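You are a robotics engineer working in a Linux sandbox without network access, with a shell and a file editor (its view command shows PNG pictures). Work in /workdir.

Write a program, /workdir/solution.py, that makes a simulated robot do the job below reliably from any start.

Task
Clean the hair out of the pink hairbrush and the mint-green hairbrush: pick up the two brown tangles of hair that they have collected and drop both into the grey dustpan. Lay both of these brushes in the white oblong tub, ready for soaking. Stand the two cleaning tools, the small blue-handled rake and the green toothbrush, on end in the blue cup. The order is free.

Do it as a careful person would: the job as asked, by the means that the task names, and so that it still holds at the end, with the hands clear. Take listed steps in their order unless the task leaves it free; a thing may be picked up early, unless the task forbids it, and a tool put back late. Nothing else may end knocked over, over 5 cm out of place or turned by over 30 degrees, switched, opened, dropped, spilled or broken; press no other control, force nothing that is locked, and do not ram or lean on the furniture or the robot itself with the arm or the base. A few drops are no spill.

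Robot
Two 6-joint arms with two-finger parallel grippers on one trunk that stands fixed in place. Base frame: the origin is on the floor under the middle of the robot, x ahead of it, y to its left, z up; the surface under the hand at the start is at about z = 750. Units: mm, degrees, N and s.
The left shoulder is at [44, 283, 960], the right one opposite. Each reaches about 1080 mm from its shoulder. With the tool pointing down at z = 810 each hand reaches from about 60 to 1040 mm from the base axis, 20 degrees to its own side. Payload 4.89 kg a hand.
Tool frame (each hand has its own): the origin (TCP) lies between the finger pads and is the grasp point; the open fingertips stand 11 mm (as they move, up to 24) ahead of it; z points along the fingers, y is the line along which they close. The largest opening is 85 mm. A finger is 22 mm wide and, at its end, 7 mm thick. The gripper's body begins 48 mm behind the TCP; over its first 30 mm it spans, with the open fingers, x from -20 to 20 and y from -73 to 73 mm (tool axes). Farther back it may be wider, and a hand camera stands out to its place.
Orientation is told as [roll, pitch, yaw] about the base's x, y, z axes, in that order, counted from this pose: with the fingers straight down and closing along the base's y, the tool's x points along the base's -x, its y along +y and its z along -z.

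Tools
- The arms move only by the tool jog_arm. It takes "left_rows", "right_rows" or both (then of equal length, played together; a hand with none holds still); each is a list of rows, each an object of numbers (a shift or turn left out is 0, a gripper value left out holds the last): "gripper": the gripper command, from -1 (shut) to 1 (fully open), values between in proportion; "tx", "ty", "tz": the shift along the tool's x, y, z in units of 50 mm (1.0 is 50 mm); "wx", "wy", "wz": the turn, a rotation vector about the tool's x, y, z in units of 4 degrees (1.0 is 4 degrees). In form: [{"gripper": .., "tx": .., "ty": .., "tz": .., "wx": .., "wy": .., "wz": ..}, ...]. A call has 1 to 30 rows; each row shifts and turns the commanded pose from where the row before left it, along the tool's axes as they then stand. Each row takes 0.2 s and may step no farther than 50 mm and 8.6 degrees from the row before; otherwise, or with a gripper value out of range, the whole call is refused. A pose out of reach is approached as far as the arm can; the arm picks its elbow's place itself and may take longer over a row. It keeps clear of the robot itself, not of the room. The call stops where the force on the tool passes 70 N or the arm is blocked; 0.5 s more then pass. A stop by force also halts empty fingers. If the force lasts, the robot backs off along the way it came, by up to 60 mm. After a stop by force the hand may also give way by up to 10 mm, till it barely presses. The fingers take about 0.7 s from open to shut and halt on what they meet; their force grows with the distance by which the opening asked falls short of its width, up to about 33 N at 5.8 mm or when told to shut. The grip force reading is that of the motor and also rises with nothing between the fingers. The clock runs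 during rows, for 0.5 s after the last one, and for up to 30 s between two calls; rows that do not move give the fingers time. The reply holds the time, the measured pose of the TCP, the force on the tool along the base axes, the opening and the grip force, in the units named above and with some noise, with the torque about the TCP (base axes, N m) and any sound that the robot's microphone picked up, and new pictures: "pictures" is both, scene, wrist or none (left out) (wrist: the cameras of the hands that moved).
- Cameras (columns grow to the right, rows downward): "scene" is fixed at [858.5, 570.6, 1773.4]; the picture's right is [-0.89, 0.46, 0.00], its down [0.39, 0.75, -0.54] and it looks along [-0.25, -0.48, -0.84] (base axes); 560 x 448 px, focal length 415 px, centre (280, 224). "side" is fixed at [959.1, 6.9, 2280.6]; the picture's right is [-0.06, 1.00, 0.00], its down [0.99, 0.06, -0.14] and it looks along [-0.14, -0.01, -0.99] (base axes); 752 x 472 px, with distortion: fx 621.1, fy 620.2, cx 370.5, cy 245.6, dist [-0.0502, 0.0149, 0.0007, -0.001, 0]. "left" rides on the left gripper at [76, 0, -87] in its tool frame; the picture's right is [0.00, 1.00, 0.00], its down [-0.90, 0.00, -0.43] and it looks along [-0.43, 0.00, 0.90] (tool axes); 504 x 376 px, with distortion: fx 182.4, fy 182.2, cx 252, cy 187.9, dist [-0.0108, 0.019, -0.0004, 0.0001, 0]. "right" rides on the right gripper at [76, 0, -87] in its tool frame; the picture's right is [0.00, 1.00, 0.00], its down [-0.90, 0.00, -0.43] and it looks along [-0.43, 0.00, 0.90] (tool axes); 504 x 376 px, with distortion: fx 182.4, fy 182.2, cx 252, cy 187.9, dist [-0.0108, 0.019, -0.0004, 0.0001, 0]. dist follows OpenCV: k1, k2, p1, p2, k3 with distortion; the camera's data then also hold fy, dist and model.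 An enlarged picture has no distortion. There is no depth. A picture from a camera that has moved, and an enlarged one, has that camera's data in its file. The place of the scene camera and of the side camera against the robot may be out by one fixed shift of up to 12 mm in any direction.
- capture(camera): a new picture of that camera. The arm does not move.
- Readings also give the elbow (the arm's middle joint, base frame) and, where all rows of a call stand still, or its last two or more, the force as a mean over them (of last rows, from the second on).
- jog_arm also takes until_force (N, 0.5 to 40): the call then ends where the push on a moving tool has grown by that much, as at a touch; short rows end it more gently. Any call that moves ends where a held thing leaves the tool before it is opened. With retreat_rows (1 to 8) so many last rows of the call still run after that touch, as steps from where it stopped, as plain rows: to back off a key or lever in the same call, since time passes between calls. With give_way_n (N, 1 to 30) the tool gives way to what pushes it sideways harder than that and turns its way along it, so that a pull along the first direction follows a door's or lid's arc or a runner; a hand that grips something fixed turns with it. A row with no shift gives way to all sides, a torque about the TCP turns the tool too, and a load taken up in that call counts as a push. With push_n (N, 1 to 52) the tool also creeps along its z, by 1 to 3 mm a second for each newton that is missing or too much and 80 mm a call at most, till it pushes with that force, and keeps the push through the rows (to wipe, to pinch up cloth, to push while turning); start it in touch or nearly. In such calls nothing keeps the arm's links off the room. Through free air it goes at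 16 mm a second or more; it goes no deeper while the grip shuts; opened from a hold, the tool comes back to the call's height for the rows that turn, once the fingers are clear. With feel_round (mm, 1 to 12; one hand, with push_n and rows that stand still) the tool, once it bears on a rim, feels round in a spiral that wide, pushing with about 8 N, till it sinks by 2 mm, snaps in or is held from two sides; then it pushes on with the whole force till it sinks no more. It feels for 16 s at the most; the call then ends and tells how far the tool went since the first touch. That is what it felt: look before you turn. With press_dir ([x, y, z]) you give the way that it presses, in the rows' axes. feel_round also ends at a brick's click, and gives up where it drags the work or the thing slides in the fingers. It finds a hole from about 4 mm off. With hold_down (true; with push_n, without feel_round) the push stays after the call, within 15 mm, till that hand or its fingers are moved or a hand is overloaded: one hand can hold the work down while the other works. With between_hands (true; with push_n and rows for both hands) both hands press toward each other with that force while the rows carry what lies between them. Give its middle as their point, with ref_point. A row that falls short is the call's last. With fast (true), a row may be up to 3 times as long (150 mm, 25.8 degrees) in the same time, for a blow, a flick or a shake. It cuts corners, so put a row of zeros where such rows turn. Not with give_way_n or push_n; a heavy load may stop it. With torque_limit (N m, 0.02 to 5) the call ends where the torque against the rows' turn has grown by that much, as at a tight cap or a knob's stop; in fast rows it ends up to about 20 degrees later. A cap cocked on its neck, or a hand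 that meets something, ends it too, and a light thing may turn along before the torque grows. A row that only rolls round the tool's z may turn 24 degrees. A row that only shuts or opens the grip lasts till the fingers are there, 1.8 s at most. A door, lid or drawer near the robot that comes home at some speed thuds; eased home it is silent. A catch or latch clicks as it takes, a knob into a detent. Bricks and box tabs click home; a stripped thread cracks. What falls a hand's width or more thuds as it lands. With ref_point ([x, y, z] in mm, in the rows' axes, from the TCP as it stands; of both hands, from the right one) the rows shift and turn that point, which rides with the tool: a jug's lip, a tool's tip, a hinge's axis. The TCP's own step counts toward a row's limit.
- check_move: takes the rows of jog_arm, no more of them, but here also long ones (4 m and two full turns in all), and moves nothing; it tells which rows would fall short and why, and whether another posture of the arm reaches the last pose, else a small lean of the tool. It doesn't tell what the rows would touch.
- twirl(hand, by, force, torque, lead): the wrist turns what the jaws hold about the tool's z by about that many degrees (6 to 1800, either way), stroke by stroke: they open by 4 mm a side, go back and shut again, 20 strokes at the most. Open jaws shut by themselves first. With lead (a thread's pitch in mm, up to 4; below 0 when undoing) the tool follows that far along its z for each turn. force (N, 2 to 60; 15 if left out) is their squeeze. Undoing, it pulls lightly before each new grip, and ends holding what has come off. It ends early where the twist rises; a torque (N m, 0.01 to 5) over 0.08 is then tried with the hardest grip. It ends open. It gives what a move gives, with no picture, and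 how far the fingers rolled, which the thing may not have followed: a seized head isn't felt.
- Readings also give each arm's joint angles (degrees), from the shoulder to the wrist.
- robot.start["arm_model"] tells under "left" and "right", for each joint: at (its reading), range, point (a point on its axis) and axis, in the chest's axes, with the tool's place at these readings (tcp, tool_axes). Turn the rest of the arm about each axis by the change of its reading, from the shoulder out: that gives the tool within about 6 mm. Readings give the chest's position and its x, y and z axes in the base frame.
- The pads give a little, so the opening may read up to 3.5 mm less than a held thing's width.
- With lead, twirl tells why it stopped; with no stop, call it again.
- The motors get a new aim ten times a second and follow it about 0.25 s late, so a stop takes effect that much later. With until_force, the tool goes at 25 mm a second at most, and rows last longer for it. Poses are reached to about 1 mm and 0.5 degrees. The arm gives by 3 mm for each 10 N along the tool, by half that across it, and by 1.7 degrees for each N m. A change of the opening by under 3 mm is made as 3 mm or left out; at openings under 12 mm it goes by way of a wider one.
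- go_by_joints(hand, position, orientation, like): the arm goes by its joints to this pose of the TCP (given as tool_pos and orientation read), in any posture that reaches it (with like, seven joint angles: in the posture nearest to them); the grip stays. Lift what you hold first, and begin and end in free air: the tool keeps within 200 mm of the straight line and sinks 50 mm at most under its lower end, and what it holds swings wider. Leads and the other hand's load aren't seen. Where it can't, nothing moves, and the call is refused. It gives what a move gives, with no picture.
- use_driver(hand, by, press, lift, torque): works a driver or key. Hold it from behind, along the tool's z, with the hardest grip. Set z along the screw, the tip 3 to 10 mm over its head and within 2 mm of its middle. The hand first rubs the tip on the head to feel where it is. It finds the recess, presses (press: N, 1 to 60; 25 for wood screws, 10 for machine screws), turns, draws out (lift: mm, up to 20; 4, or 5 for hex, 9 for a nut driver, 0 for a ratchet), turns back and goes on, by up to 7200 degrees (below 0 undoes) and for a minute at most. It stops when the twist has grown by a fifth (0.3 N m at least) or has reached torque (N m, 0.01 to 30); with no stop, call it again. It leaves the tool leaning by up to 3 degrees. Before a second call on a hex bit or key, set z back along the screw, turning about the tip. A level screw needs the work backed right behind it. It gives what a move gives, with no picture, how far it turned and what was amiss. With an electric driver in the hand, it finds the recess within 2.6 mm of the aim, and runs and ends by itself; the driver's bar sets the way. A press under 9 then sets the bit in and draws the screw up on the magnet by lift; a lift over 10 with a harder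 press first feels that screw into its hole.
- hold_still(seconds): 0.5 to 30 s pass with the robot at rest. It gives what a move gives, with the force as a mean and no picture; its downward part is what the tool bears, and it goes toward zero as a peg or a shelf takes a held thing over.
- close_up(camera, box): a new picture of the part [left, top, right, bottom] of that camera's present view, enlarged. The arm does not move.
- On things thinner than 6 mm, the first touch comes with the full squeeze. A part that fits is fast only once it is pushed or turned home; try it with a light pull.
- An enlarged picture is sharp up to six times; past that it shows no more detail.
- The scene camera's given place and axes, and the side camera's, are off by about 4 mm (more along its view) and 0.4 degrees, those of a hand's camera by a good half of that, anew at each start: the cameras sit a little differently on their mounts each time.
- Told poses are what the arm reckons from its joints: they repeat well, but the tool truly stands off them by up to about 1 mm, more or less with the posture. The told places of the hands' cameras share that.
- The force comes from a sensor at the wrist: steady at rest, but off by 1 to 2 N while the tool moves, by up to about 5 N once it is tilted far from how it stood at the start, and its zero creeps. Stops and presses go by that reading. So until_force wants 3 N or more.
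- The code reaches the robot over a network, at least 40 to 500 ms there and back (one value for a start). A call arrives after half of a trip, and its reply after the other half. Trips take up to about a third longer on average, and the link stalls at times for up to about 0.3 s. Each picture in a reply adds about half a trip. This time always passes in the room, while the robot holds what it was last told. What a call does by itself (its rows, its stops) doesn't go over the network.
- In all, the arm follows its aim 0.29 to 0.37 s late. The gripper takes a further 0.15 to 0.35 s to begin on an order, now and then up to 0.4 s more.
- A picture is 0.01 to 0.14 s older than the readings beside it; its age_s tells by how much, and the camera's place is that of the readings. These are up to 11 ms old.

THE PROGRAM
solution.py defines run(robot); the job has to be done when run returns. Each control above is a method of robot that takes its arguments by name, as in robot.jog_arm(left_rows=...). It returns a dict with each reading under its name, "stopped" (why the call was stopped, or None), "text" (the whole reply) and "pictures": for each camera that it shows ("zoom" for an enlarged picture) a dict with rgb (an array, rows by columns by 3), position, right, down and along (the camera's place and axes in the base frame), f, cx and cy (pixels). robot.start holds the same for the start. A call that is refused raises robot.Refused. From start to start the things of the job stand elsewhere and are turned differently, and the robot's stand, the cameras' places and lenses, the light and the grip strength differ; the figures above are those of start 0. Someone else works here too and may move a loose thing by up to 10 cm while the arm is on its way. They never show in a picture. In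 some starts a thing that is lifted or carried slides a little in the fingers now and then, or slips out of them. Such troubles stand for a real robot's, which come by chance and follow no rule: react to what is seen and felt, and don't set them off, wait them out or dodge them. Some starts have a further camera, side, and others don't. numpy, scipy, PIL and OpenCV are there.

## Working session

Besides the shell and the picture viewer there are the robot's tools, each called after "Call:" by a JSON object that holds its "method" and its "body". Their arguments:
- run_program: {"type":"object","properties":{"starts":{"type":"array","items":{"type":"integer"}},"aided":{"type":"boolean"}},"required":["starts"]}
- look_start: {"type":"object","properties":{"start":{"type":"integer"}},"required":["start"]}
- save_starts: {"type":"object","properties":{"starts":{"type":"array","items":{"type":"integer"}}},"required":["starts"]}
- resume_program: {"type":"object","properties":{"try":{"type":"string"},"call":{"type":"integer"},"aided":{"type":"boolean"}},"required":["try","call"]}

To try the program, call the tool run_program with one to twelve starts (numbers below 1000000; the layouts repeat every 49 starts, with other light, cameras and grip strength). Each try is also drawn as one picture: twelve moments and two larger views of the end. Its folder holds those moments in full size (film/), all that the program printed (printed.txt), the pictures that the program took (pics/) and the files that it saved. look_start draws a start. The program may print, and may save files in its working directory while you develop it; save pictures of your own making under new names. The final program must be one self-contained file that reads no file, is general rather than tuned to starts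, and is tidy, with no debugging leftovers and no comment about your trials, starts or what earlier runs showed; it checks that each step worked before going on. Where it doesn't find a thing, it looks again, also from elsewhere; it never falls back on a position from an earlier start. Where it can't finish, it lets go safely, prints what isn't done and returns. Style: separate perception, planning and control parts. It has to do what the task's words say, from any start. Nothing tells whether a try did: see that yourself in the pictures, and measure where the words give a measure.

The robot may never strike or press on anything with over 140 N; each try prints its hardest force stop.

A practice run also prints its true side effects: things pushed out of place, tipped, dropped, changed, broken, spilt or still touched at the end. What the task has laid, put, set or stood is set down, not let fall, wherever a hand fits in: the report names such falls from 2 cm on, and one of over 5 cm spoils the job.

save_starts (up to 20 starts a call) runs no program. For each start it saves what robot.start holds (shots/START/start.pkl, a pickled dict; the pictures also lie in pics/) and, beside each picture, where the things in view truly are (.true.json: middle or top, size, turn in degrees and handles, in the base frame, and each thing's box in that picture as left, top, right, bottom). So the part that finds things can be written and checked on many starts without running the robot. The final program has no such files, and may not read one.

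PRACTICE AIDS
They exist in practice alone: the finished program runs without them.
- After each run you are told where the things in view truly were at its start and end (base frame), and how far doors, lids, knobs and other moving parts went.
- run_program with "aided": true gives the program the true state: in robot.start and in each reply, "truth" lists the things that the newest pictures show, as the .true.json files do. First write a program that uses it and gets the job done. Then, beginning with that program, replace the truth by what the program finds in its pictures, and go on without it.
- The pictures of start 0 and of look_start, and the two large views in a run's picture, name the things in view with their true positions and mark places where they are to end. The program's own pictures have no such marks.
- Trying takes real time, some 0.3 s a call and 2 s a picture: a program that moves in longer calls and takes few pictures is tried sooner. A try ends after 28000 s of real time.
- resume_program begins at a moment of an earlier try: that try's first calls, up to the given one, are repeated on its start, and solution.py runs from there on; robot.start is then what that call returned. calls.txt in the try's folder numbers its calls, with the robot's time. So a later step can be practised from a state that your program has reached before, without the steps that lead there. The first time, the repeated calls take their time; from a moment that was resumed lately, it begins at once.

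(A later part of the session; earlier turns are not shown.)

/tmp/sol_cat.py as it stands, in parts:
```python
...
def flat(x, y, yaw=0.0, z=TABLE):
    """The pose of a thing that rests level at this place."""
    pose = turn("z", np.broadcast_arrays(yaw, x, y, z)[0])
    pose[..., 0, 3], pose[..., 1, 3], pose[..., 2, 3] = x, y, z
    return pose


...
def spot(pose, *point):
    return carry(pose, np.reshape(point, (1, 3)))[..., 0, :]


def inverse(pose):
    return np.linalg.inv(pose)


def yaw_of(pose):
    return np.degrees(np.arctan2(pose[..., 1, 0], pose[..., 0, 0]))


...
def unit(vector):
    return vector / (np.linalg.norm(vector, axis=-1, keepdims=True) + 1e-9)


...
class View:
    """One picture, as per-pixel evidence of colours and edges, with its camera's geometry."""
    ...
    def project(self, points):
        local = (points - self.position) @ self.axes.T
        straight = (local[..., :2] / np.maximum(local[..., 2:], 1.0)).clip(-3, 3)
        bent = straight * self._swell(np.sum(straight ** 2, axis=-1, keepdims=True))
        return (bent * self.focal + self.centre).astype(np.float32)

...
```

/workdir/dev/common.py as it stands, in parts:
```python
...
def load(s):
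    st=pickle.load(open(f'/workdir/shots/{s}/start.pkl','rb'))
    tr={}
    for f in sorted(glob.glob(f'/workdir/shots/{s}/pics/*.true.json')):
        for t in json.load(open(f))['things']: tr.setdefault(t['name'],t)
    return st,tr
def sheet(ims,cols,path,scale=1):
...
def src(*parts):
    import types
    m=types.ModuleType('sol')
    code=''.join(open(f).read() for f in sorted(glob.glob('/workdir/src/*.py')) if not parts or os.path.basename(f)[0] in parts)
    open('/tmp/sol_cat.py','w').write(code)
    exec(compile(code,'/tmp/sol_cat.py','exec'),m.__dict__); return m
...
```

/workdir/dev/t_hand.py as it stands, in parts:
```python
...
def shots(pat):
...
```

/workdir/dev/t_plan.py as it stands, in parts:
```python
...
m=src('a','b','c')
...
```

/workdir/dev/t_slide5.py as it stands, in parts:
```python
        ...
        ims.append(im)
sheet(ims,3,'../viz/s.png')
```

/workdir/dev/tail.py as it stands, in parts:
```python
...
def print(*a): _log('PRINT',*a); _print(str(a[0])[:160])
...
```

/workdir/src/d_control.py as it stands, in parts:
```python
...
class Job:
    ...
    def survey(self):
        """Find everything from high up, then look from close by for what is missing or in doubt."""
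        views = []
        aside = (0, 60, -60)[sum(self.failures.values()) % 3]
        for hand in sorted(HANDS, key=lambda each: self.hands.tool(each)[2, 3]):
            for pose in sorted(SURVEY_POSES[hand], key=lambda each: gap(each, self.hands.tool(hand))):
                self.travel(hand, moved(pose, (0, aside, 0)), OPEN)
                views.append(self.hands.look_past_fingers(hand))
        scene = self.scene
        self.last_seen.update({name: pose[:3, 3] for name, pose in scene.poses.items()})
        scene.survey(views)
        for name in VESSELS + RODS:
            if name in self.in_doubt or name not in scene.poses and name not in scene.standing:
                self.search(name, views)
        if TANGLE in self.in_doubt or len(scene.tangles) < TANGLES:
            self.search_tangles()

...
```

Call:
{"method": "run_program", "body": {"starts": [35,38,39,42,43,44,46], "aided": true}}

```text
start 35: the program ran to its end; ended at 349 s after 167 calls; force stops 0; side effects: none; picture: runs/034_start35/film.png
truly, at the start (base frame, mm): round hair tangle middle [830.0, -300.0, 781.0]; dustpan middle [509.0, -48.0, 782.0], turned -95.0 degrees; long hair tangle middle [872.0, 86.0, 794.0]; pink hairbrush middle [837.0, -208.0, 764.0], turned -95.0 degrees; soaking tub top [778.0, 381.0, 753.0], turned 40.0 degrees; mint hairbrush middle [843.0, 96.0, 764.0], turned -8.0 degrees; brush-cleaning rake middle [424.0, 319.0, 757.0], turned -56.0 degrees; plastic cup middle [999.0, -283.0, 800.0], turned -162.0 degrees; old toothbrush middle [572.0, 187.0, 758.0], turned 178.0 degrees
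truly, at the end (base frame, mm): round hair tangle middle [548.0, -93.0, 759.0]; dustpan middle [509.0, -48.0, 782.0], turned -95.0 degrees; long hair tangle middle [482.0, -82.0, 759.0]; pink hairbrush middle [800.0, 357.0, 768.0], turned 38.0 degrees; soaking tub top [778.0, 381.0, 753.0], turned 40.0 degrees; mint hairbrush middle [756.0, 406.0, 768.0], turned 39.0 degrees; brush-cleaning rake middle [1010.0, -284.0, 812.0], turned 174.0 degrees; plastic cup middle [999.0, -283.0, 800.0], turned -162.0 degrees; old toothbrush middle [1009.0, -266.0, 841.0], turned 32.0 degrees
The job is done.

start 38: the program ran to its end; ended at 417 s after 212 calls; force stops 0; side effects: none; picture: runs/034_start38/film.png
truly, at the start (base frame, mm): round hair tangle middle [1068.0, -189.0, 781.0]; dustpan middle [510.0, -159.0, 782.0], turned 87.0 degrees; long hair tangle middle [811.0, -23.0, 794.0]; pink hairbrush middle [1014.0, -265.0, 764.0], turned 53.0 degrees; soaking tub top [924.0, 350.0, 753.0], turned -179.0 degrees; mint hairbrush middle [808.0, 9.0, 764.0], turned -74.0 degrees; brush-cleaning rake middle [669.0, 422.0, 757.0], turned -94.0 degrees; plastic cup middle [826.0, -205.0, 800.0], turned -61.0 degrees; old toothbrush middle [478.0, 265.0, 758.0], turned -122.0 degrees
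truly, at the end (base frame, mm): round hair tangle middle [469.0, -111.0, 759.0]; dustpan middle [510.0, -159.0, 782.0], turned 87.0 degrees; long hair tangle middle [550.0, -110.0, 759.0]; pink hairbrush middle [925.0, 315.0, 768.0], turned 2.0 degrees; soaking tub top [924.0, 350.0, 753.0], turned -179.0 degrees; mint hairbrush middle [923.0, 390.0, 768.0], turned 2.0 degrees; brush-cleaning rake middle [837.0, -210.0, 812.0], turned 153.0 degrees; plastic cup middle [826.0, -205.0, 800.0], turned -61.0 degrees; old toothbrush middle [831.0, -213.0, 844.0], turned -34.0 degrees
truly, parts that move: centre table drawer slides from 0 (shut) to 344 (open) mm: 0 at the start, 0 to 0 on the way, 0 at the end; top right table drawer slides from 0 (shut) to 344 (open) mm: 0 at the start, 0 to 0 on the way, 0 at the end; middle right table drawer slides from 0 (shut) to 344 (open) mm: 0 at the start, 0 to 0 on the way, 0 at the end; top left table drawer slides from 0 (shut) to 344 (open) mm: 0 at the start, 0 to 0 on the way, 0 at the end
The job is done.

start 39: the program ran to its end; ended at 576 s after 268 calls; force stops 0; side effects: none; picture: runs/034_start39/film.png
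truly, at the start (base frame, mm): round hair tangle middle [901.0, -215.0, 781.0]; dustpan middle [599.0, -147.0, 782.0], turned -117.0 degrees; long hair tangle middle [1008.0, -56.0, 794.0]; pink hairbrush middle [993.0, -203.0, 764.0], turned -174.0 degrees; soaking tub top [728.0, 246.0, 753.0], turned -89.0 degrees; mint hairbrush middle [1034.0, -38.0, 764.0], turned -134.0 degrees; brush-cleaning rake middle [485.0, 212.0, 757.0], turned -33.0 degrees; plastic cup middle [1070.0, -320.0, 800.0], turned -142.0 degrees; old toothbrush middle [503.0, 316.0, 758.0], turned 6.0 degrees; soaking tub middle [728.0, 246.0, 787.0], turned -89.0 degrees
truly, at the end (base frame, mm): round hair tangle middle [634.0, -214.0, 759.0]; dustpan middle [599.0, -147.0, 782.0], turned -117.0 degrees; long hair tangle middle [537.0, -158.0, 759.0]; pink hairbrush middle [685.0, 245.0, 768.0], turned 93.0 degrees; soaking tub top [728.0, 246.0, 753.0], turned -89.0 degrees; mint hairbrush middle [770.0, 249.0, 768.0], turned -87.0 degrees; brush-cleaning rake middle [1080.0, -320.0, 811.0], turned 176.0 degrees; plastic cup middle [1070.0, -320.0, 800.0], turned -142.0 degrees; old toothbrush middle [1078.0, -318.0, 844.0], turned 9.0 degrees
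truly, parts that move: top right table drawer slides from 0 (shut) to 344 (open) mm: 0 at the start, 0 to 0 on the way, 0 at the end; centre table drawer slides from 0 (shut) to 344 (open) mm: 0 at the start, 0 to 0 on the way, 0 at the end
toothbrush: it is not in the fingers
The job is done.

start 42: the program ran to its end; ended at 368 s after 165 calls; force stops 0; side effects: none; picture: runs/034_start42/film.png
truly, at the start (base frame, mm): round hair tangle middle [857.0, -242.0, 781.0]; dustpan middle [409.0, -298.0, 782.0], turned 81.0 degrees; long hair tangle middle [682.0, -90.0, 794.0]; pink hairbrush middle [892.0, -156.0, 764.0], turned -113.0 degrees; soaking tub top [744.0, 221.0, 753.0], turned 21.0 degrees; mint hairbrush middle [681.0, -58.0, 764.0], turned -78.0 degrees; brush-cleaning rake middle [496.0, 209.0, 757.0], turned 97.0 degrees; plastic cup middle [650.0, -293.0, 800.0], turned -168.0 degrees; old toothbrush middle [395.0, 83.0, 758.0], turned 0.0 degrees; soaking tub middle [744.0, 221.0, 787.0], turned 21.0 degrees
truly, at the end (base frame, mm): round hair tangle middle [375.0, -241.0, 759.0]; dustpan middle [409.0, -298.0, 782.0], turned 81.0 degrees; long hair tangle middle [468.0, -251.0, 759.0]; pink hairbrush middle [759.0, 184.0, 768.0], turned 19.0 degrees; soaking tub top [744.0, 221.0, 753.0], turned 21.0 degrees; mint hairbrush middle [731.0, 255.0, 768.0], turned 21.0 degrees; brush-cleaning rake middle [661.0, -301.0, 812.0], turned 144.0 degrees; plastic cup middle [650.0, -293.0, 800.0], turned -168.0 degrees; old toothbrush middle [655.0, -300.0, 845.0], turned -41.0 degrees; sponge middle [550.0, 650.0, 766.0]
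truly, parts that move: centre table drawer slides from 0 (shut) to 344 (open) mm: 0 at the start, 0 to 0 on the way, 0 at the end; top right table drawer slides from 0 (shut) to 344 (open) mm: 0 at the start, 0 to 0 on the way, 0 at the end; spray bottle trigger turns from 0 (shut) to 20 (open) degrees: -0 at the start, -0 to -0 on the way, -0 at the end; middle right table drawer slides from 0 (shut) to 344 (open) mm: 0 at the start, 0 to 0 on the way, 0 at the end
The job is done.

start 43: the program ran to its end; ended at 501 s after 227 calls; force stops 0; side effects: none; picture: runs/034_start43/film.png
truly, at the start (base frame, mm): round hair tangle middle [947.0, -229.0, 781.0]; dustpan middle [620.0, 91.0, 782.0], turned 94.0 degrees; long hair tangle middle [958.0, 49.0, 794.0]; pink hairbrush middle [922.0, -140.0, 764.0], turned -75.0 degrees; soaking tub top [997.0, 248.0, 753.0], turned 79.0 degrees; mint hairbrush middle [926.0, 52.0, 764.0], turned 6.0 degrees; brush-cleaning rake middle [816.0, 201.0, 757.0], turned -59.0 degrees; plastic cup middle [1040.0, -258.0, 800.0], turned 27.0 degrees; old toothbrush middle [620.0, 468.0, 758.0], turned -24.0 degrees
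truly, at the end (base frame, mm): round hair tangle middle [658.0, 132.0, 759.0]; dustpan middle [620.0, 91.0, 782.0], turned 94.0 degrees; long hair tangle middle [575.0, 136.0, 759.0]; pink hairbrush middle [988.0, 253.0, 768.0], turned 84.0 degrees; soaking tub top [997.0, 248.0, 753.0], turned 79.0 degrees; mint hairbrush middle [1038.0, 239.0, 768.0], turned 75.0 degrees; brush-cleaning rake middle [1052.0, -257.0, 812.0], turned -177.0 degrees; plastic cup middle [1040.0, -258.0, 800.0], turned 27.0 degrees; old toothbrush middle [1047.0, -259.0, 844.0], turned 1.0 degrees
truly, parts that move: top right table drawer slides from 0 (shut) to 344 (open) mm: 0 at the start, 0 to 0 on the way, 0 at the end; middle right table drawer slides from 0 (shut) to 344 (open) mm: 0 at the start, 0 to 0 on the way, 0 at the end; centre table drawer slides from 0 (shut) to 344 (open) mm: 0 at the start, 0 to 0 on the way, 0 at the end
toothbrush: it is not in the fingers
The job is done.

start 44: the program ran to its end; ended at 707 s after 302 calls; force stops 0; side effects: none; picture: runs/034_start44/film.png
truly, at the start (base frame, mm): round hair tangle middle [1097.0, -57.0, 781.0]; dustpan middle [573.0, -46.0, 782.0], turned -12.0 degrees; long hair tangle middle [973.0, 57.0, 794.0]; pink hairbrush middle [1030.0, -121.0, 764.0], turned 42.0 degrees; soaking tub top [803.0, 354.0, 753.0], turned -161.0 degrees; mint hairbrush middle [952.0, 79.0, 764.0], turned -35.0 degrees; brush-cleaning rake middle [510.0, 216.0, 757.0], turned 96.0 degrees; plastic cup middle [826.0, -129.0, 800.0], turned 112.0 degrees; old toothbrush middle [473.0, 402.0, 758.0], turned 154.0 degrees
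truly, at the end (base frame, mm): round hair tangle middle [607.0, -22.0, 759.0]; dustpan middle [573.0, -46.0, 782.0], turned -12.0 degrees; long hair tangle middle [607.0, -96.0, 759.0]; pink hairbrush middle [799.0, 381.0, 768.0], turned 19.0 degrees; soaking tub top [803.0, 354.0, 753.0], turned -161.0 degrees; mint hairbrush middle [816.0, 318.0, 768.0], turned 19.0 degrees; brush-cleaning rake middle [838.0, -134.0, 812.0], turned 160.0 degrees; plastic cup middle [826.0, -129.0, 800.0], turned 112.0 degrees; old toothbrush middle [839.0, -141.0, 841.0], turned -32.0 degrees
truly, parts that move: top right table drawer slides from 0 (shut) to 344 (open) mm: 0 at the start, 0 to 0 on the way, 0 at the end
hair tangle: it is no longer where it was
toothbrush: it is not in the fingers
The job is done.

start 46: the program ran to its end; ended at 768 s after 382 calls; force stops 0; side effects: none; picture: runs/034_start46/film.png
truly, at the start (base frame, mm): round hair tangle middle [1134.0, -65.0, 780.0]; dustpan middle [583.0, -1.0, 782.0], turned -85.0 degrees; long hair tangle middle [830.0, 178.0, 794.0]; pink hairbrush middle [1043.0, -111.0, 764.0], turned 25.0 degrees; soaking tub top [703.0, 473.0, 753.0], turned 11.0 degrees; mint hairbrush middle [846.0, 150.0, 764.0], turned 130.0 degrees; brush-cleaning rake middle [480.0, 386.0, 757.0], turned -161.0 degrees; plastic cup middle [778.0, -267.0, 800.0], turned 100.0 degrees; old toothbrush middle [519.0, 235.0, 758.0], turned 7.0 degrees; soaking tub middle [703.0, 473.0, 787.0], turned 11.0 degrees
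truly, at the end (base frame, mm): round hair tangle middle [1131.0, -42.0, 755.0]; dustpan middle [583.0, -1.0, 782.0], turned -85.0 degrees; long hair tangle middle [639.0, -63.0, 759.0]; pink hairbrush middle [695.0, 510.0, 768.0], turned 15.0 degrees; soaking tub top [703.0, 473.0, 753.0], turned 11.0 degrees; mint hairbrush middle [710.0, 439.0, 768.0], turned 13.0 degrees; brush-cleaning rake middle [789.0, -273.0, 812.0], turned 150.0 degrees; plastic cup middle [778.0, -267.0, 800.0], turned 100.0 degrees; old toothbrush middle [785.0, -273.0, 845.0], turned -31.0 degrees
truly, parts that move: top right table drawer slides from 0 (shut) to 344 (open) mm: 0 at the start, 0 to 0 on the way, 0 at the end; hair dryer switch slides from 0 (shut) to 24 (open) mm: -0 at the start, -0 to -0 on the way, -0 at the end; centre table drawer slides from 0 (shut) to 344 (open) mm: 0 at the start, 0 to 0 on the way, 0 at the end
hair tangle: it is no longer where it was
hair tangle: not both are seen in the dustpan
hair tangle: there is no way to pinch it
hair tangle: there is no way to pinch it
hair tangle: there is no way to pinch it
hair tangle: there is no way to pinch it
hair tangle: there is no way to pinch it
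hair tangle: there is no way to pinch it
hair tangle: there is no way to pinch it
hair tangle: there is no way to pinch it
Not done: hair tangle
```

```bash
cd /workdir; sed -n 1,62p runs/034_start46/log.txt | cut -c1-190; python3 -c "
import json
for t in json.load(open('shots/46/pics/000_side.true.json'))['things']:
    if 'tangle' in t['name'] or 'pink' in t['name']: print(t)"
```

```text
   0.0    1 camera {'left': [1.4, -0.5, 0.1], 'right': [3.5, 3.0, -1.7]}
   0.0    3 #1 jog l 5 survey [469.3, 299.6, 1223.4] [0, 1, 0] w 85.1 F [-0.3, 0.1, -0.3] 
   2.1    4 #2 close_up left survey shot 0
   2.1    7 #3 jog l 7 survey [760.7, 299.3, 1221.4] [0, -14, 0] w 85.1 F [-0.2, -0.1, 0.1] 
   4.5    8 #4 close_up left survey shot 1
   4.5   10 #5 jog r 4 survey [470.0, -229.6, 1223.4] [0, 1, 0] w 85.1 F [0.3, 0.4, 0.0] 
   6.4   11 #6 close_up right survey shot 2
   6.4   14 #7 jog r 7 survey [760.4, -229.6, 1222.2] [0, -14, 0] w 85.1 F [-0.6, -0.1, 0.0] 
   8.8   15 #8 close_up right survey shot 3
   8.8   19       locate tub [703. 473. 750.] 11 score 1.04 err -0.2 -0.1 0.3
   8.8   27       locate dustpan [581.   0. 750.] -85 score 0.94 err -1.2 -1.8 0.3
   8.8   29       locate cup [ 779. -268.  750.] -6 score 0.95 err 1.2 -1.3 -0.0
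   8.8   34       locate mint hairbrush [845. 147. 750.] 131 score 0.80 err -1.6 2.7 1.0
   8.8   38       locate pink hairbrush [1041. -110.  750.] 27 score 0.85 err -1.2 1.3 1.6
   8.8   41       locate rake [479. 386. 750.] -161 score 0.89 err 1.3 -0.6 -0.2
   8.8   44       locate toothbrush [517. 235. 750.] -173 score 0.88 err 2.4 0.1 -0.2
   8.8   44       tangles [([831, 179, 794], 'mint hairbrush'), ([1128, -70, 780], 'pink hairbrush')] true [[1134, -65, 780], [830, 178, 794]]
   8.8   58 #9 jog l 11 draw_nearer/press_on/home_in/park [400.1, 639.5, 1171.3] [0, 0, 0] w 85.1 F [-0.3, 0.3, -0.2] 
  26.1   61 #10 jog r 9 draw_nearer/press_on/home_in [951.3, -151.3, 892.5] [0, -20, 18] w 85.1 F [-0.6, -0.5, 0.0] 
  28.7   62 #11 capture right draw_nearer/press_on/home_in shot 4
  28.7   63       locate pink hairbrush [1042. -112.  750.] 25 score 0.95 err -1.4 -0.5 0.1
  28.7   66 #12 jog r 5 draw_nearer/press_on/home_in/hover [972.3, -145.3, 808.9] [0, -20, 17] w 0.0 F [-0.9, -0.3, 0.3] 
  31.4   67 #13 capture right draw_nearer/press_on/home_in shot 5
  31.4   71 #14 jog r 5 draw_nearer/press_on/feel [971.6, -145.3, 788.4] [0, -20, 18] w 0.0 F [-0.5, -0.2, 0.6] 
  33.9   74 #15 jog r 3 draw_nearer/press_on [971.7, -145.4, 787.9] [0, -20, 18] w 0.0 F [-1.7, -0.6, 6.3] 
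  35.2   83 #16 jog r 17 draw_nearer/press_on [847.8, -112.2, 788.0] [0, -20, 18] w 0.0 F [1.9, -0.9, 5.6] 
  39.4   88 #17 jog r 8 draw_nearer/withdraw [826.1, -117.4, 889.0] [0, -20, 18] w 0.0 F [-0.8, -0.1, -0.1] 
  41.7   91 #18 jog r 1 draw_nearer [826.2, -117.4, 889.0] [0, -20, 18] w 84.7 F [-0.6, -0.2, -0.4] 
  43.6   92 #19 capture right draw_nearer shot 6
  43.6   92       TRUTH round hair tangle ([1131.0, -42.0, 755.0], None, None)
  43.6   92       TRUTH pink hairbrush ([919.0, -78.0, 764.0], 25.0, 0)
  43.6   93       locate pink hairbrush [918. -79. 750.] 25 score 0.93 err -0.9 -0.5 -0.2
  43.6  103 #20 jog r 16 press_on/home_in/park [397.0, -638.2, 1167.4] [0, 0, 0] w 84.7 F [0.1, 0.3, -0.3] 
  49.5  111 #21 jog l 19 press_on/home_in [828.6, -26.9, 861.2] [-55, 0, 25] w 85.1 F [2.5, 2.1, -1.7] 
  55.0  112 #22 capture left press_on/home_in shot 7
  55.0  113       locate pink hairbrush [922. -81. 750.] 26 score 0.72 err 1.6 -3.7 1.1
  55.0  120 #23 jog l 19 draw_nearer/press_on/home_in/park [401.7, 640.2, 1170.3] [0, 0, 0] w 85.1 F [-0.8, 0.1, -0.9] 
  60.5  126 #24 jog r 17 draw_nearer/press_on/home_in [872.7, -108.4, 889.6] [5, 0, -33] w 84.7 F [-0.2, -0.3, 0.1] 
  64.8  127 #25 capture right draw_nearer/press_on/home_in shot 8
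  64.8  128       locate pink hairbrush [918. -78. 750.] 25 score 0.96 err -0.4 0.4 -0.0
  64.8  131 #26 jog r 5 draw_nearer/press_on/home_in/hover [873.3, -100.8, 807.2] [5, 0, -34] w 0.0 F [0.1, 0.0, 0.5] 
  67.4  132 #27 capture right draw_nearer/press_on/home_in shot 9
  67.4  136 #28 jog r 5 draw_nearer/press_on/feel [873.1, -98.6, 787.4] [5, 0, -33] w 0.0 F [-0.3, -0.2, 0.5] 
  69.9  139 #29 jog r 3 draw_nearer/press_on [873.4, -98.7, 786.4] [5, 0, -33] w 0.0 F [-2.2, -0.6, 7.3] 
  71.2  146 #30 jog r 17 draw_nearer/press_on [762.7, -163.7, 786.7] [5, 0, -33] w 0.0 F [0.9, 1.5, 4.3] 
  75.4  151 #31 jog r 8 draw_nearer/withdraw [756.1, -169.5, 888.4] [5, 0, -33] w 0.0 F [0.1, -0.3, -0.7] 
  77.7  153 #32 jog r 1 draw_nearer [756.1, -169.3, 888.7] [5, 0, -33] w 84.7 F [-0.1, -0.2, -0.3] 
  79.4  154 #33 capture right draw_nearer shot 10
  79.4  154       TRUTH pink hairbrush ([808.0, -143.0, 764.0], 25.0, 0)
  79.4  155       locate pink hairbrush [ 807. -144.  750.] 24 score 0.93 err -1.7 -0.3 -0.6
  79.4  162 #34 jog r 15 press_on/home_in/park [399.3, -640.2, 1168.1] [0, 0, 0] w 84.7 F [0.1, 0.2, -0.8] 
  84.5  168 #35 jog l 20 press_on/home_in [690.0, -175.1, 886.3] [-30, 0, 88] w 85.1 F [1.6, 0.3, -0.4] 
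  89.4  169 #36 capture left press_on/home_in shot 11
  89.4  170       locate pink hairbrush [ 809. -144.  750.] 25 score 0.90 err 0.3 -0.7 0.1
  89.4  176 #37 jog l 5 press_on/home_in/hover [720.8, -178.0, 805.0] [-30, 0, 88] w 0.0 F [2.3, 0.6, -0.3] 
  93.8  177 #38 capture left press_on/home_in shot 12
  93.8  182 #39 jog l 5 press_on/feel [729.8, -176.4, 787.4] [-30, 0, 88] w 0.0 F [2.3, 0.0, 1.5] 
  96.4  185 #40 jog l 3 press_on [729.7, -176.4, 787.3] [-30, 0, 88] w 0.0 F [1.8, 1.2, 5.5] 
  97.8  193 #41 jog r 17 pinch/home_in [897.6, -125.2, 896.0] [12, -10, 25] w 84.7 F [-0.7, -0.2, 1.6] 
 102.2  195 #42 capture right pinch/home_in shot 13
 102.2  195 PRINT hair tangle: it is no longer where it was
 102.2  198 #43 jog l 7 let_go_safely/stop_holding [691.5, -175.9, 881.4] [-30, 0, 88] w 0.0 F [1.4, 0.8, -0.4] 
{'name': 'round hair tangle', 'centre': [1134.0, -65.0, 780.0], 'corners': [[1149.0, -59.0, 777.0], [1128.0, -50.0, 776.0], [1114.0, -64.0, 783.0], [1135.0, -86.0, 778.0]], 'top_z': 787.0, 'box': [539, 319, 554, 335]}
{'name': 'long hair tangle', 'centre': [830.0, 178.0, 794.0], 'corners': [[844.0, 184.0, 810.0], [834.0, 189.0, 790.0], [819.0, 178.0, 770.0], [824.0, 167.0, 786.0]], 'top_z': 818.0, 'box': [426, 228, 445, 242]}
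{'name': 'pink hairbrush', 'centre': [1043.0, -111.0, 764.0], 'size': [224.0, 48.0, 29.0], 'yaw': 25.0, 'tilt': 0, 'foot_top_z': [750.0, 779.0], 'box': [473, 319, 550, 365]}
```

```bash
cd /workdir/dev && cat sh.py; cat > /tmp/off.py <<'E'
from t_plan import *
for s in range(47):
    st,tr=load(s); o=[]
    for b,t in (('pink hairbrush','round hair tangle'),('mint hairbrush','long hair tangle')):
        c=tr[b]['centre']; o.append(m.spot(m.inverse(m.flat(c[0],c[1],tr[b]['yaw'])),np.array(tr[t]['centre'])).round().astype(int).tolist()+[tr[t].get('tilt')])
    print(s,o,end=' | ' if s%3!=2 else '\n')
E
PYTHONPATH=.:$PYTHONPATH python3 /tmp/off.py
```

```text
#!/usr/bin/env python3
# sh.py cols run:i,j,k ...
import sys;sys.path.insert(0,'/workdir/dev')
from common import *
ims=[]
for a in sys.argv[2:]:
    r,ix=a.split(':');S=pickle.load(open(f'/workdir/runs/{r}/shots.pkl','rb'))
    for i in ix.split(','):
        im=np.ascontiguousarray(S[int(i)]['rgb']).astype(np.float32); im=np.clip(255*(im/np.percentile(im,99.5))**0.75,0,255).astype(np.uint8)
        cv2.putText(im,f'{r} {i}',(4,14),0,0.5,(255,255,0),1); ims.append(im)
if os.path.exists('/workdir/viz/s.png'): os.remove('/workdir/viz/s.png')
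sheet(ims,int(sys.argv[1]),'/workdir/viz/s.png',min(1,1600/(504*int(sys.argv[1]))))
0 [[93, 1, 31, None], [30, -6, 44, None]] | 1 [[93, 1, 31, None], [31, -5, 44, None]] | 2 [[93, 3, 31, None], [31, -6, 44, None]]
3 [[92, 3, 31, None], [31, -6, 44, None]] | 4 [[92, 2, 31, None], [32, -6, 44, None]] | 5 [[92, 2, 31, None], [32, -6, 44, None]]
6 [[93, 2, 31, None], [31, -7, 44, None]] | 7 [[93, 2, 31, None], [32, -6, 44, None]] | 8 [[92, 2, 31, None], [32, -5, 44, None]]
9 [[93, 3, 31, None], [31, -6, 44, None]] | 10 [[93, 2, 31, None], [32, -5, 44, None]] | 11 [[93, 1, 31, None], [31, -6, 44, None]]
12 [[92, 1, 31, None], [30, -6, 44, None]] | 13 [[92, 2, 31, None], [32, -5, 44, None]] | 14 [[92, 2, 31, None], [30, -6, 44, None]]
15 [[92, 2, 31, None], [32, -6, 44, None]] | 16 [[92, 1, 31, None], [31, -5, 44, None]] | 17 [[92, 2, 31, None], [32, -7, 44, None]]
18 [[93, 1, 31, None], [30, -6, 44, None]] | 19 [[92, 2, 31, None], [30, -6, 44, None]] | 20 [[93, 1, 31, None], [30, -6, 44, None]]
21 [[92, 2, 31, None], [31, -6, 44, None]] | 22 [[93, 1, 31, None], [33, -6, 44, None]] | 23 [[92, 0, 31, None], [32, -6, 44, None]]
24 [[93, 1, 31, None], [30, -6, 44, None]] | 25 [[93, 1, 31, None], [30, -6, 44, None]] | 26 [[92, 1, 31, None], [32, -6, 44, None]]
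27 [[92, 2, 31, None], [31, -6, 44, None]] | 28 [[92, 1, 31, None], [31, -6, 44, None]] | 29 [[93, 2, 31, None], [33, -6, 44, None]]
30 [[93, 2, 31, None], [31, -7, 44, None]] | 31 [[92, 1, 31, None], [31, -6, 44, None]] | 32 [[93, 2, 31, None], [31, -6, 44, None]]
33 [[92, 1, 31, None], [30, -6, 44, None]] | 34 [[92, 1, 31, None], [31, -6, 44, None]] | 35 [[92, 1, 31, None], [30, -6, 44, None]]
36 [[92, 2, 31, None], [31, -6, 44, None]] | 37 [[92, 3, 31, None], [30, -6, 44, None]] | 38 [[93, 3, 31, None], [32, -6, 44, None]]
39 [[93, 2, 31, None], [31, -6, 44, None]] | 40 [[92, 2, 31, None], [31, -5, 44, None]] | 41 [[93, 1, 31, None], [34, -6, 44, None]]
42 [[93, 1, 31, None], [32, -6, 44, None]] | 43 [[92, 1, 31, None], [32, -6, 44, None]] | 44 [[93, 3, 31, None], [30, -6, 44, None]]
45 [[92, 0, 31, None], [32, -6, 44, None]] | 46 [[102, 3, 30, None], [32, -6, 44, None]] | 
```

```bash
cd /workdir/dev && grep -n "shot" ../runs/034_start46/log.txt | grep search_tangles | head -12 | cut -c1-120; python3 - <<'E'
from common import *
S=pickle.load(open('../runs/034_start46/shots.pkl','rb'))
m=src('a','b')
ims=[]
for i in [3,4,5,6,7,8]+[k for k,p in enumerate(S) if 'search_tangles' in p['tag']][-3:]:
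    p=S[i]; v=m.View(p); c=v.project(np.array([1131,-55,765.])); r=int(110*v.focal[0]/((np.array([1131,-55,765.])-v.position)@v.axes[2]))
    im=cv2.getRectSubPix(p['rgb'],(2*r,int(1.4*r)),tuple(c.tolist())); im=cv2.resize(im,(500,350),interpolation=cv2.INTER_CUBIC).astype(np.float32)
    im=np.clip(255*(im/np.percentile(im,99.5))**0.8,0,255).astype(np.uint8); cv2.putText(im,str(i),(4,14),0,0.5,(255,255,0),1); ims.append(im)
    print(i,[t for t in p['truth'] if 'round' in t['name']])
sheet(ims,3,'../viz/s.png')
E
```

```text
81: 136.9  272 #54 capture left survey/search_tangles shot 18
82: 136.9  274 #55 close_up left survey/search_tangles shot 19
84: 138.8  278 #57 capture left survey/search_tangles shot 20
85: 138.8  280 #58 close_up left survey/search_tangles shot 21
87: 140.9  284 #60 capture left survey/search_tangles shot 22
88: 140.9  286 #61 close_up left survey/search_tangles shot 23
92: 150.5  302 #64 capture right survey/search_tangles shot 24
93: 150.5  303 #65 close_up right survey/search_tangles shot 25
95: 152.4  307 #67 capture right survey/search_tangles shot 26
96: 152.4  309 #68 close_up right survey/search_tangles shot 27
98: 154.5  313 #70 capture right survey/search_tangles shot 28
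99: 154.5  315 #71 close_up right survey/search_tangles shot 29
3 [{'name': 'round hair tangle', 'centre': [1134.0, -65.0, 780.0], 'corners': [[1149.0, -59.0, 777.0], [1128.0, -50.0, 776.0], [1114.0, -64.0, 783.0], [1135.0, -86.0, 778.0]], 'top_z': 787.0}]
4 [{'name': 'round hair tangle', 'centre': [1134.0, -65.0, 780.0], 'corners': [[1149.0, -59.0, 777.0], [1128.0, -50.0, 776.0], [1114.0, -64.0, 783.0], [1135.0, -86.0, 778.0]], 'top_z': 787.0}]
5 [{'name': 'round hair tangle', 'centre': [1134.0, -65.0, 780.0], 'corners': [[1149.0, -59.0, 777.0], [1128.0, -50.0, 776.0], [1114.0, -64.0, 783.0], [1135.0, -86.0, 778.0]], 'top_z': 787.0}]
6 [{'name': 'round hair tangle', 'centre': [1131.0, -42.0, 755.0], 'corners': [[1147.0, -37.0, 754.0], [1128.0, -26.0, 751.0], [1112.0, -39.0, 756.0], [1131.0, -62.0, 752.0]], 'top_z': 761.0}]
7 [{'name': 'round hair tangle', 'centre': [1131.0, -42.0, 755.0], 'corners': [[1147.0, -37.0, 754.0], [1128.0, -26.0, 751.0], [1112.0, -39.0, 756.0], [1131.0, -62.0, 752.0]], 'top_z': 761.0}]
8 [{'name': 'round hair tangle', 'centre': [1131.0, -42.0, 755.0], 'corners': [[1147.0, -37.0, 754.0], [1128.0, -26.0, 751.0], [1112.0, -39.0, 756.0], [1131.0, -62.0, 752.0]], 'top_z': 761.0}]
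176 [{'name': 'round hair tangle', 'centre': [1131.0, -42.0, 755.0], 'corners': [[1147.0, -37.0, 754.0], [1128.0, -26.0, 751.0], [1112.0, -39.0, 756.0], [1131.0, -62.0, 752.0]], 'top_z': 761.0}]
177 [{'name': 'round hair tangle', 'centre': [1131.0, -42.0, 755.0], 'corners': [[1147.0, -37.0, 754.0], [1128.0, -26.0, 751.0], [1112.0, -39.0, 756.0], [1131.0, -62.0, 752.0]], 'top_z': 761.0}]
178 [{'name': 'round hair tangle', 'centre': [1131.0, -42.0, 755.0], 'corners': [[1147.0, -37.0, 754.0], [1128.0, -26.0, 751.0], [1112.0, -39.0, 756.0], [1131.0, -62.0, 752.0]], 'top_z': 761.0}]
```

View /workdir/viz/s.png

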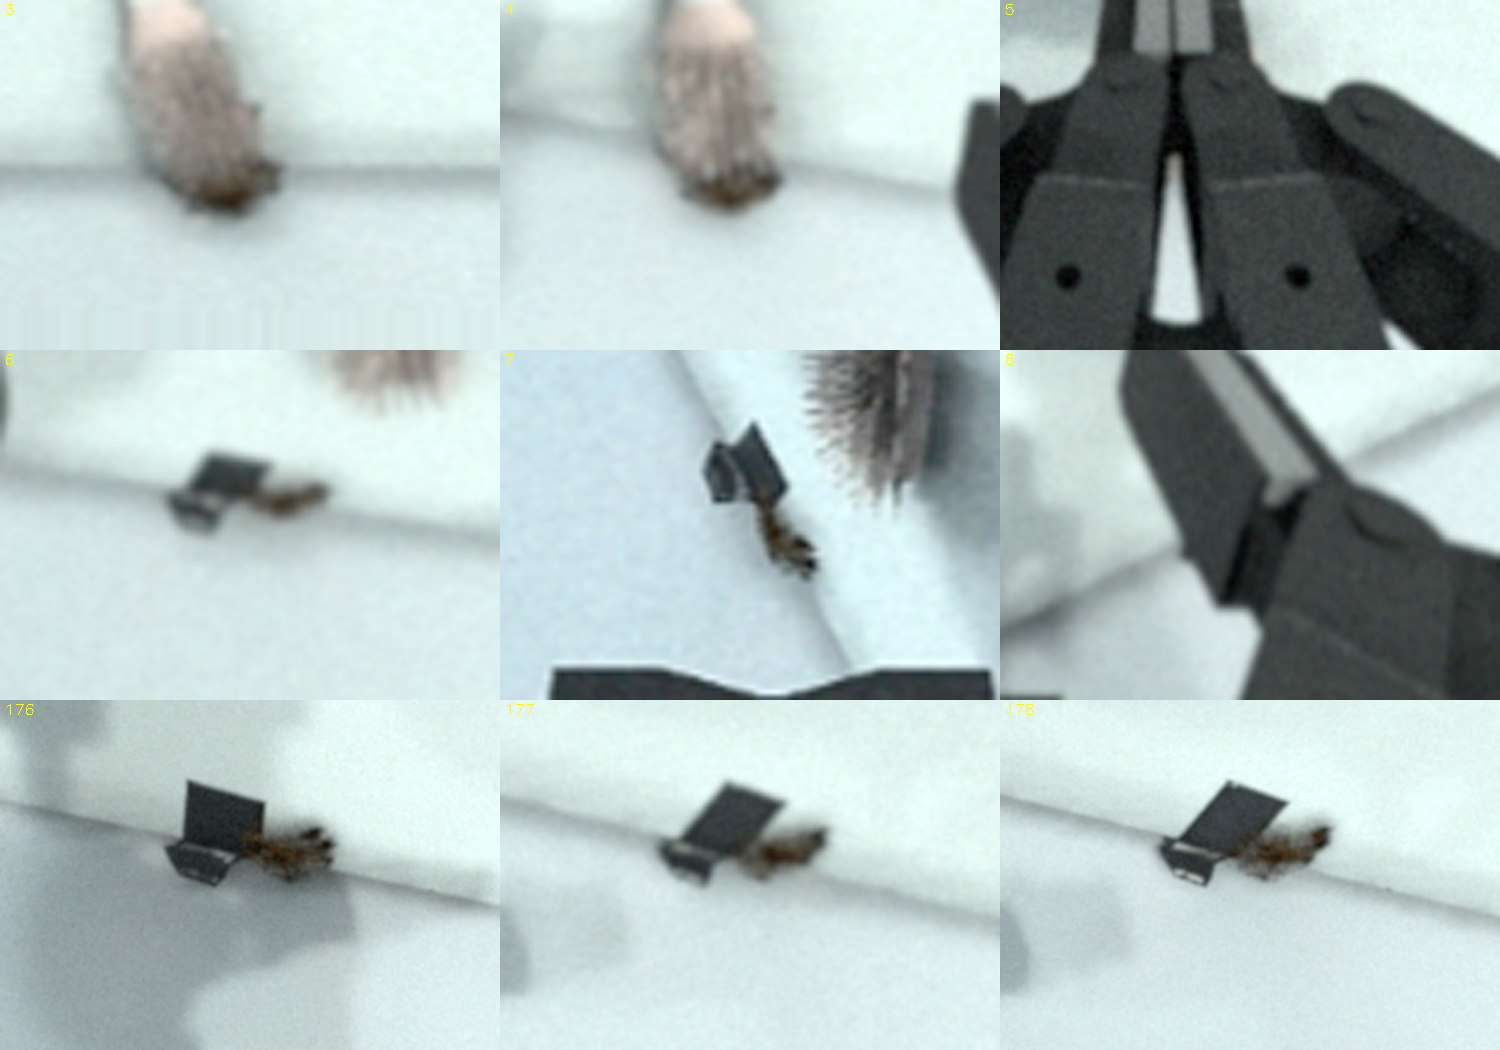

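```bash
cd /workdir && for s in 38 44 39 43; do echo == $s; grep -E "TRUTH (pink|mint|round|long)|PRINT|jog . 1 pinch |jog . 3 press_on |jog . [0-9]+ draw_nearer/press_on " runs/034_start$s/log.txt | grep -v "jog . 3 draw" | cut -c1-130 | awk '$1<260' | head -24; done
```

```text
== 38
  35.3   66 #15 jog l 3 press_on [781.5, 94.8, 784.5] [-40, 0, 26] w 0.0 F [-0.5, 2.4, 6.8] 
  45.6   90 #21 jog r 1 pinch [809.2, -24.6, 806.1] [0, 5, -74] w 0.8 F [0.0, 0.1, 0.5] 
  49.3  102       TRUTH long hair tangle ([811.0, -30.0, 887.0], None, None)
  58.7  139       TRUTH long hair tangle ([556.0, -116.0, 923.0], None, None)
  61.4  153       TRUTH long hair tangle ([559.0, -116.0, 854.0], None, None)
  70.9  196       TRUTH long hair tangle ([550.0, -110.0, 759.0], None, None)
  81.0  230 #40 jog r 17 draw_nearer/press_on [877.8, -367.3, 789.0] [0, -15, 9] w 0.0 F [1.9, 1.6, 6.3] 
  89.4  240       TRUTH round hair tangle ([956.0, -254.0, 781.0], None, None)
  89.4  240       TRUTH pink hairbrush ([902.0, -329.0, 764.0], 53.0, 0)
  99.1  269 #50 jog r 9 draw_nearer/press_on [823.5, -418.5, 787.4] [0, 0, -14] w 0.0 F [1.0, 1.4, 5.9] 
 105.5  278       TRUTH round hair tangle ([908.0, -303.0, 781.0], None, None)
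 105.5  278       TRUTH pink hairbrush ([854.0, -378.0, 764.0], 53.0, 0)
 114.5  299 #60 jog r 6 draw_nearer/press_on [812.4, -461.4, 787.7] [0, 0, -17] w 0.0 F [0.6, 2.1, 5.2] 
 120.2  307       TRUTH round hair tangle ([896.0, -346.0, 781.0], None, None)
 120.2  307       TRUTH pink hairbrush ([842.0, -421.0, 764.0], 53.0, 0)
 129.2  332 #70 jog r 6 draw_nearer/press_on [812.9, -417.8, 787.4] [0, 0, -20] w 0.0 F [-0.4, -2.6, 6.6] 
 135.0  340       TRUTH round hair tangle ([897.0, -303.0, 781.0], None, None)
 135.0  340       TRUTH pink hairbrush ([843.0, -378.0, 764.0], 53.0, 0)
 144.3  365 #80 jog r 6 draw_nearer/press_on [813.6, -463.2, 787.5] [0, 0, -17] w 0.0 F [-0.1, 2.7, 6.4] 
 150.0  374       TRUTH round hair tangle ([913.0, -293.0, 755.0], None, None)
 150.0  374       TRUTH pink hairbrush ([843.0, -423.0, 764.0], 53.0, 0)
 158.5  395 #89 jog r 1 pinch [913.0, -292.9, 775.1] [0, 0, 45] w 1.1 F [-0.1, -0.5, 0.6] 
 162.3  407       TRUTH round hair tangle ([913.0, -293.0, 856.0], None, None)
 165.9  426       TRUTH round hair tangle ([467.0, -110.0, 921.0], None, None)
== 44
  40.1   82 #16 jog l 17 draw_nearer/press_on [785.7, 107.2, 789.5] [0, -10, -21] w 0.0 F [2.3, 0.5, 5.2] 
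  49.1   92       TRUTH long hair tangle ([844.0, 57.0, 794.0], None, None)
  49.1   92       TRUTH mint hairbrush ([822.0, 79.0, 764.0], -35.0, 0)
  66.4  122 #26 jog r 3 press_on [745.6, 124.9, 783.2] [-45, 0, 88] w 0.0 F [-2.5, -2.0, 5.4] 
  80.3  156 #32 jog l 1 pinch [843.6, 57.0, 805.5] [0, 0, -50] w 1.2 F [0.0, -0.1, 0.4] 
  84.9  175       TRUTH long hair tangle ([843.0, 56.0, 888.0], None, None)
  95.3  237       TRUTH long hair tangle ([624.0, -14.0, 925.0], None, None)
  98.2  254       TRUTH long hair tangle ([608.0, -102.0, 925.0], None, None)
 101.6  272       TRUTH long hair tangle ([609.0, -101.0, 856.0], None, None)
 111.6  310       TRUTH long hair tangle ([607.0, -96.0, 759.0], None, None)
 130.4  355 #54 jog r 17 draw_nearer/press_on [878.4, -264.2, 787.0] [-15, 0, 108] w 0.0 F [0.3, 1.2, 6.1] 
 139.6  367       TRUTH round hair tangle ([1005.0, -147.0, 781.0], None, None)
 139.6  367       TRUTH pink hairbrush ([938.0, -211.0, 764.0], 42.0, 0)
 154.0  406 #64 jog r 13 draw_nearer/press_on [831.5, -314.0, 787.2] [0, 0, -7] w 0.0 F [1.5, 1.3, 5.2] 
 162.3  416       TRUTH round hair tangle ([936.0, -216.0, 781.0], None, None)
 162.3  416       TRUTH pink hairbrush ([868.0, -280.0, 764.0], 42.0, 0)
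 192.8  483 #78 jog r 6 draw_nearer/press_on [821.2, -356.3, 787.5] [0, 0, -10] w 0.0 F [0.5, 2.2, 5.6] 
 199.6  495       TRUTH round hair tangle ([925.0, -259.0, 781.0], None, None)
 199.6  495       TRUTH pink hairbrush ([857.0, -323.0, 764.0], 42.0, 0)
 210.6  528 #88 jog r 6 draw_nearer/press_on [822.2, -313.4, 787.2] [0, 0, -13] w 0.0 F [-0.2, -2.7, 7.4] 
 217.4  540       TRUTH round hair tangle ([949.0, -191.0, 755.0], None, None)
 217.4  540       TRUTH pink hairbrush ([858.0, -279.0, 764.0], 42.0, 0)
 235.1  582 #98 jog l 3 press_on [794.8, -324.7, 784.3] [-46, 0, 49] w 0.0 F [-0.5, 3.3, 5.8] 
 242.1  600 PRINT hair tangle: it is no longer where it was
== 39
  35.6   76 #16 jog r 17 draw_nearer/press_on [840.8, -93.2, 801.8] [0, -30, -13] w 0.0 F [1.1, 1.1, 5.2] 
  44.0   87       TRUTH long hair tangle ([882.0, -58.0, 794.0], None, None)
  44.0   87       TRUTH mint hairbrush ([907.0, -40.0, 764.0], -133.0, 0)
  60.4  117 #26 jog l 3 press_on [956.5, 30.5, 783.8] [-45, 0, 26] w 0.0 F [-1.0, -1.1, 6.1] 
  72.8  148 #32 jog r 1 pinch [879.0, -57.2, 807.2] [0, 10, -132] w 0.8 F [0.0, 0.6, 0.7] 
  76.7  163       TRUTH long hair tangle ([874.0, -63.0, 886.0], None, None)
  88.6  236       TRUTH long hair tangle ([543.0, -167.0, 922.0], None, None)
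  91.3  253       TRUTH long hair tangle ([543.0, -164.0, 852.0], None, None)
 101.0  292       TRUTH long hair tangle ([537.0, -158.0, 759.0], None, None)
 113.9  327 #51 jog r 13 draw_nearer/press_on [947.9, -225.0, 789.3] [0, -25, 13] w 0.0 F [1.3, 2.0, 6.1] 
 121.4  337       TRUTH round hair tangle ([805.0, -241.0, 781.0], None, None)
 121.4  337       TRUTH pink hairbrush ([897.0, -230.0, 764.0], -174.0, 0)
 131.7  362 #60 jog r 3 press_on [976.4, -226.5, 788.5] [16, 37, -72] w 0.0 F [-1.7, 0.7, 5.8] 
 144.5  400 #66 jog l 1 pinch [801.1, -238.2, 803.5] [0, 20, 155] w 1.1 F [-0.7, 1.5, 4.8] 
 148.5  414       TRUTH round hair tangle ([795.0, -235.0, 878.0], None, None)
 161.0  489       TRUTH round hair tangle ([621.0, -204.0, 922.0], None, None)
 163.8  506       TRUTH round hair tangle ([621.0, -206.0, 852.0], None, None)
 173.3  547       TRUTH round hair tangle ([634.0, -214.0, 759.0], None, None)
 195.7  595       TRUTH mint hairbrush ([798.0, 244.0, 954.0], -91.0, 27)
 199.2  605       TRUTH mint hairbrush ([720.0, 247.0, 865.0], -90.0, 26)
 211.6  630       TRUTH mint hairbrush ([770.0, 249.0, 768.0], -87.0, 0)
 232.0  670       TRUTH pink hairbrush ([859.0, -81.0, 861.0], -60.0, 1)
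 233.9  674       TRUTH pink hairbrush ([861.0, -81.0, 807.0], -60.0, 1)
 242.4  688       TRUTH pink hairbrush ([862.0, -81.0, 764.0], -60.0, 0)
== 43
  43.7   98 #16 jog l 17 draw_nearer/press_on [753.4, 10.1, 788.3] [0, -5, -23] w 0.0 F [2.2, 1.2, 5.9] 
  52.2  106       TRUTH long hair tangle ([833.0, 16.0, 794.0], None, None)
  52.2  106       TRUTH mint hairbrush ([801.0, 19.0, 764.0], 6.0, 0)
  72.4  144 #26 jog r 3 press_on [717.5, -1.2, 782.2] [-50, 0, 156] w 0.0 F [-1.4, -1.2, 7.1] 
  83.5  171 #32 jog l 1 pinch [832.6, 15.2, 806.3] [0, 0, -9] w 1.3 F [0.5, 0.8, 0.5] 
  87.5  184       TRUTH long hair tangle ([835.0, 15.0, 888.0], None, None)
  97.8  235       TRUTH long hair tangle ([575.0, 131.0, 925.0], None, None)
  97.8  235       TRUTH mint hairbrush ([799.0, 16.0, 764.0], 6.0, 0)
 100.7  255       TRUTH long hair tangle ([576.0, 132.0, 855.0], None, None)
 110.2  297       TRUTH long hair tangle ([575.0, 136.0, 759.0], None, None)
 119.2  322 #50 jog l 3 press_on [903.6, -63.5, 789.4] [0, -25, -33] w 0.0 F [0.0, 1.2, 5.7] 
 129.7  357 #56 jog r 1 pinch [944.2, -230.8, 802.4] [6, 0, -59] w 1.6 F [-0.1, -0.1, 2.8] 
 134.3  371       TRUTH round hair tangle ([941.0, -234.0, 880.0], None, None)
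 145.3  432       TRUTH round hair tangle ([665.0, 139.0, 922.0], None, None)
 148.4  451       TRUTH round hair tangle ([666.0, 138.0, 852.0], None, None)
 158.0  487       TRUTH round hair tangle ([658.0, 132.0, 759.0], None, None)
 183.1  533       TRUTH mint hairbrush ([1020.0, 242.0, 934.0], 78.0, 26)
 186.8  541       TRUTH mint hairbrush ([989.0, 251.0, 863.0], 78.0, 25)
 199.9  563       TRUTH mint hairbrush ([1038.0, 240.0, 768.0], 75.0, 0)
 223.3  604       TRUTH pink hairbrush ([963.0, 233.0, 930.0], 78.0, 18)
 225.8  609       TRUTH pink hairbrush ([977.0, 249.0, 882.0], 78.0, 17)
 229.6  618       TRUTH pink hairbrush ([964.0, 234.0, 928.0], 78.0, 17)
 232.2  624       TRUTH pink hairbrush ([978.0, 258.0, 892.0], 78.0, 17)
 244.9  649       TRUTH pink hairbrush ([988.0, 253.0, 768.0], 84.0, 0)
```

```bash
cd /workdir/dev && python3 - <<'E'
from common import *
S=pickle.load(open('../runs/034_start46/shots.pkl','rb'))
off=eval(open('../runs/034_start46/log.txt').readline().split('camera')[1])
m=src('a','b')
print([ (p['counter'][:2,3].round(1).tolist(),m.yaw_of(p['counter']).round(1)) for p in S if p['counter'] is not None][::15])
pix={7:[(722,441),(712,500)],176:[(216,884),(176,874)],177:[(706,885),(668,872)],178:[(1207,884),(1170,876)]}
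order=[3,4,5,6,7,8,176,177,178]
for k in (0,1):
  for use in ([176,177,178],):
    A=0;b=0
    for i in use:
        p=S[i]; v=m.View(p); X=np.array([1131,-55,765.]); c=v.project(X); r=int(110*v.focal[0]/((X-v.position)@v.axes[2]))
        j=order.index(i); u=np.array(pix[i][k])-[j%3*500,j//3*350]
        q=c+(u+0.5-[250,175])*[2*r/500,int(1.4*r)/350]
        ray=m.unit(cv2.getRectSubPix(v.rays,(1,1),tuple(map(float,q)))[0,0].astype(float)); o=p['position']-p['tool'][:3,:3]@off[p['cam']]
        M=np.eye(3)-np.outer(ray,ray); A=A+M; b=b+M@o
    print(k,np.linalg.solve(A,b).round(1))
E
```

```text
[([744.0, -286.0], np.float64(0.0)), ([744.0, -286.0], np.float64(0.0)), ([744.0, -286.0], np.float64(0.0)), ([744.0, -286.0], np.float64(0.0)), ([742.0, -286.0], np.float64(0.0)), ([744.0, -286.0], np.float64(0.0)), ([742.0, -286.0], np.float64(0.0)), ([742.0, -286.0], np.float64(0.0)), ([744.0, -286.0], np.float64(0.0)), ([744.0, -286.0], np.float64(0.0)), ([742.0, -286.0], np.float64(0.0)), ([742.0, -286.0], np.float64(0.0))]
0 [1148.7  -70.5  765.5]
1 [1150.8  -87.8  762.8]
```

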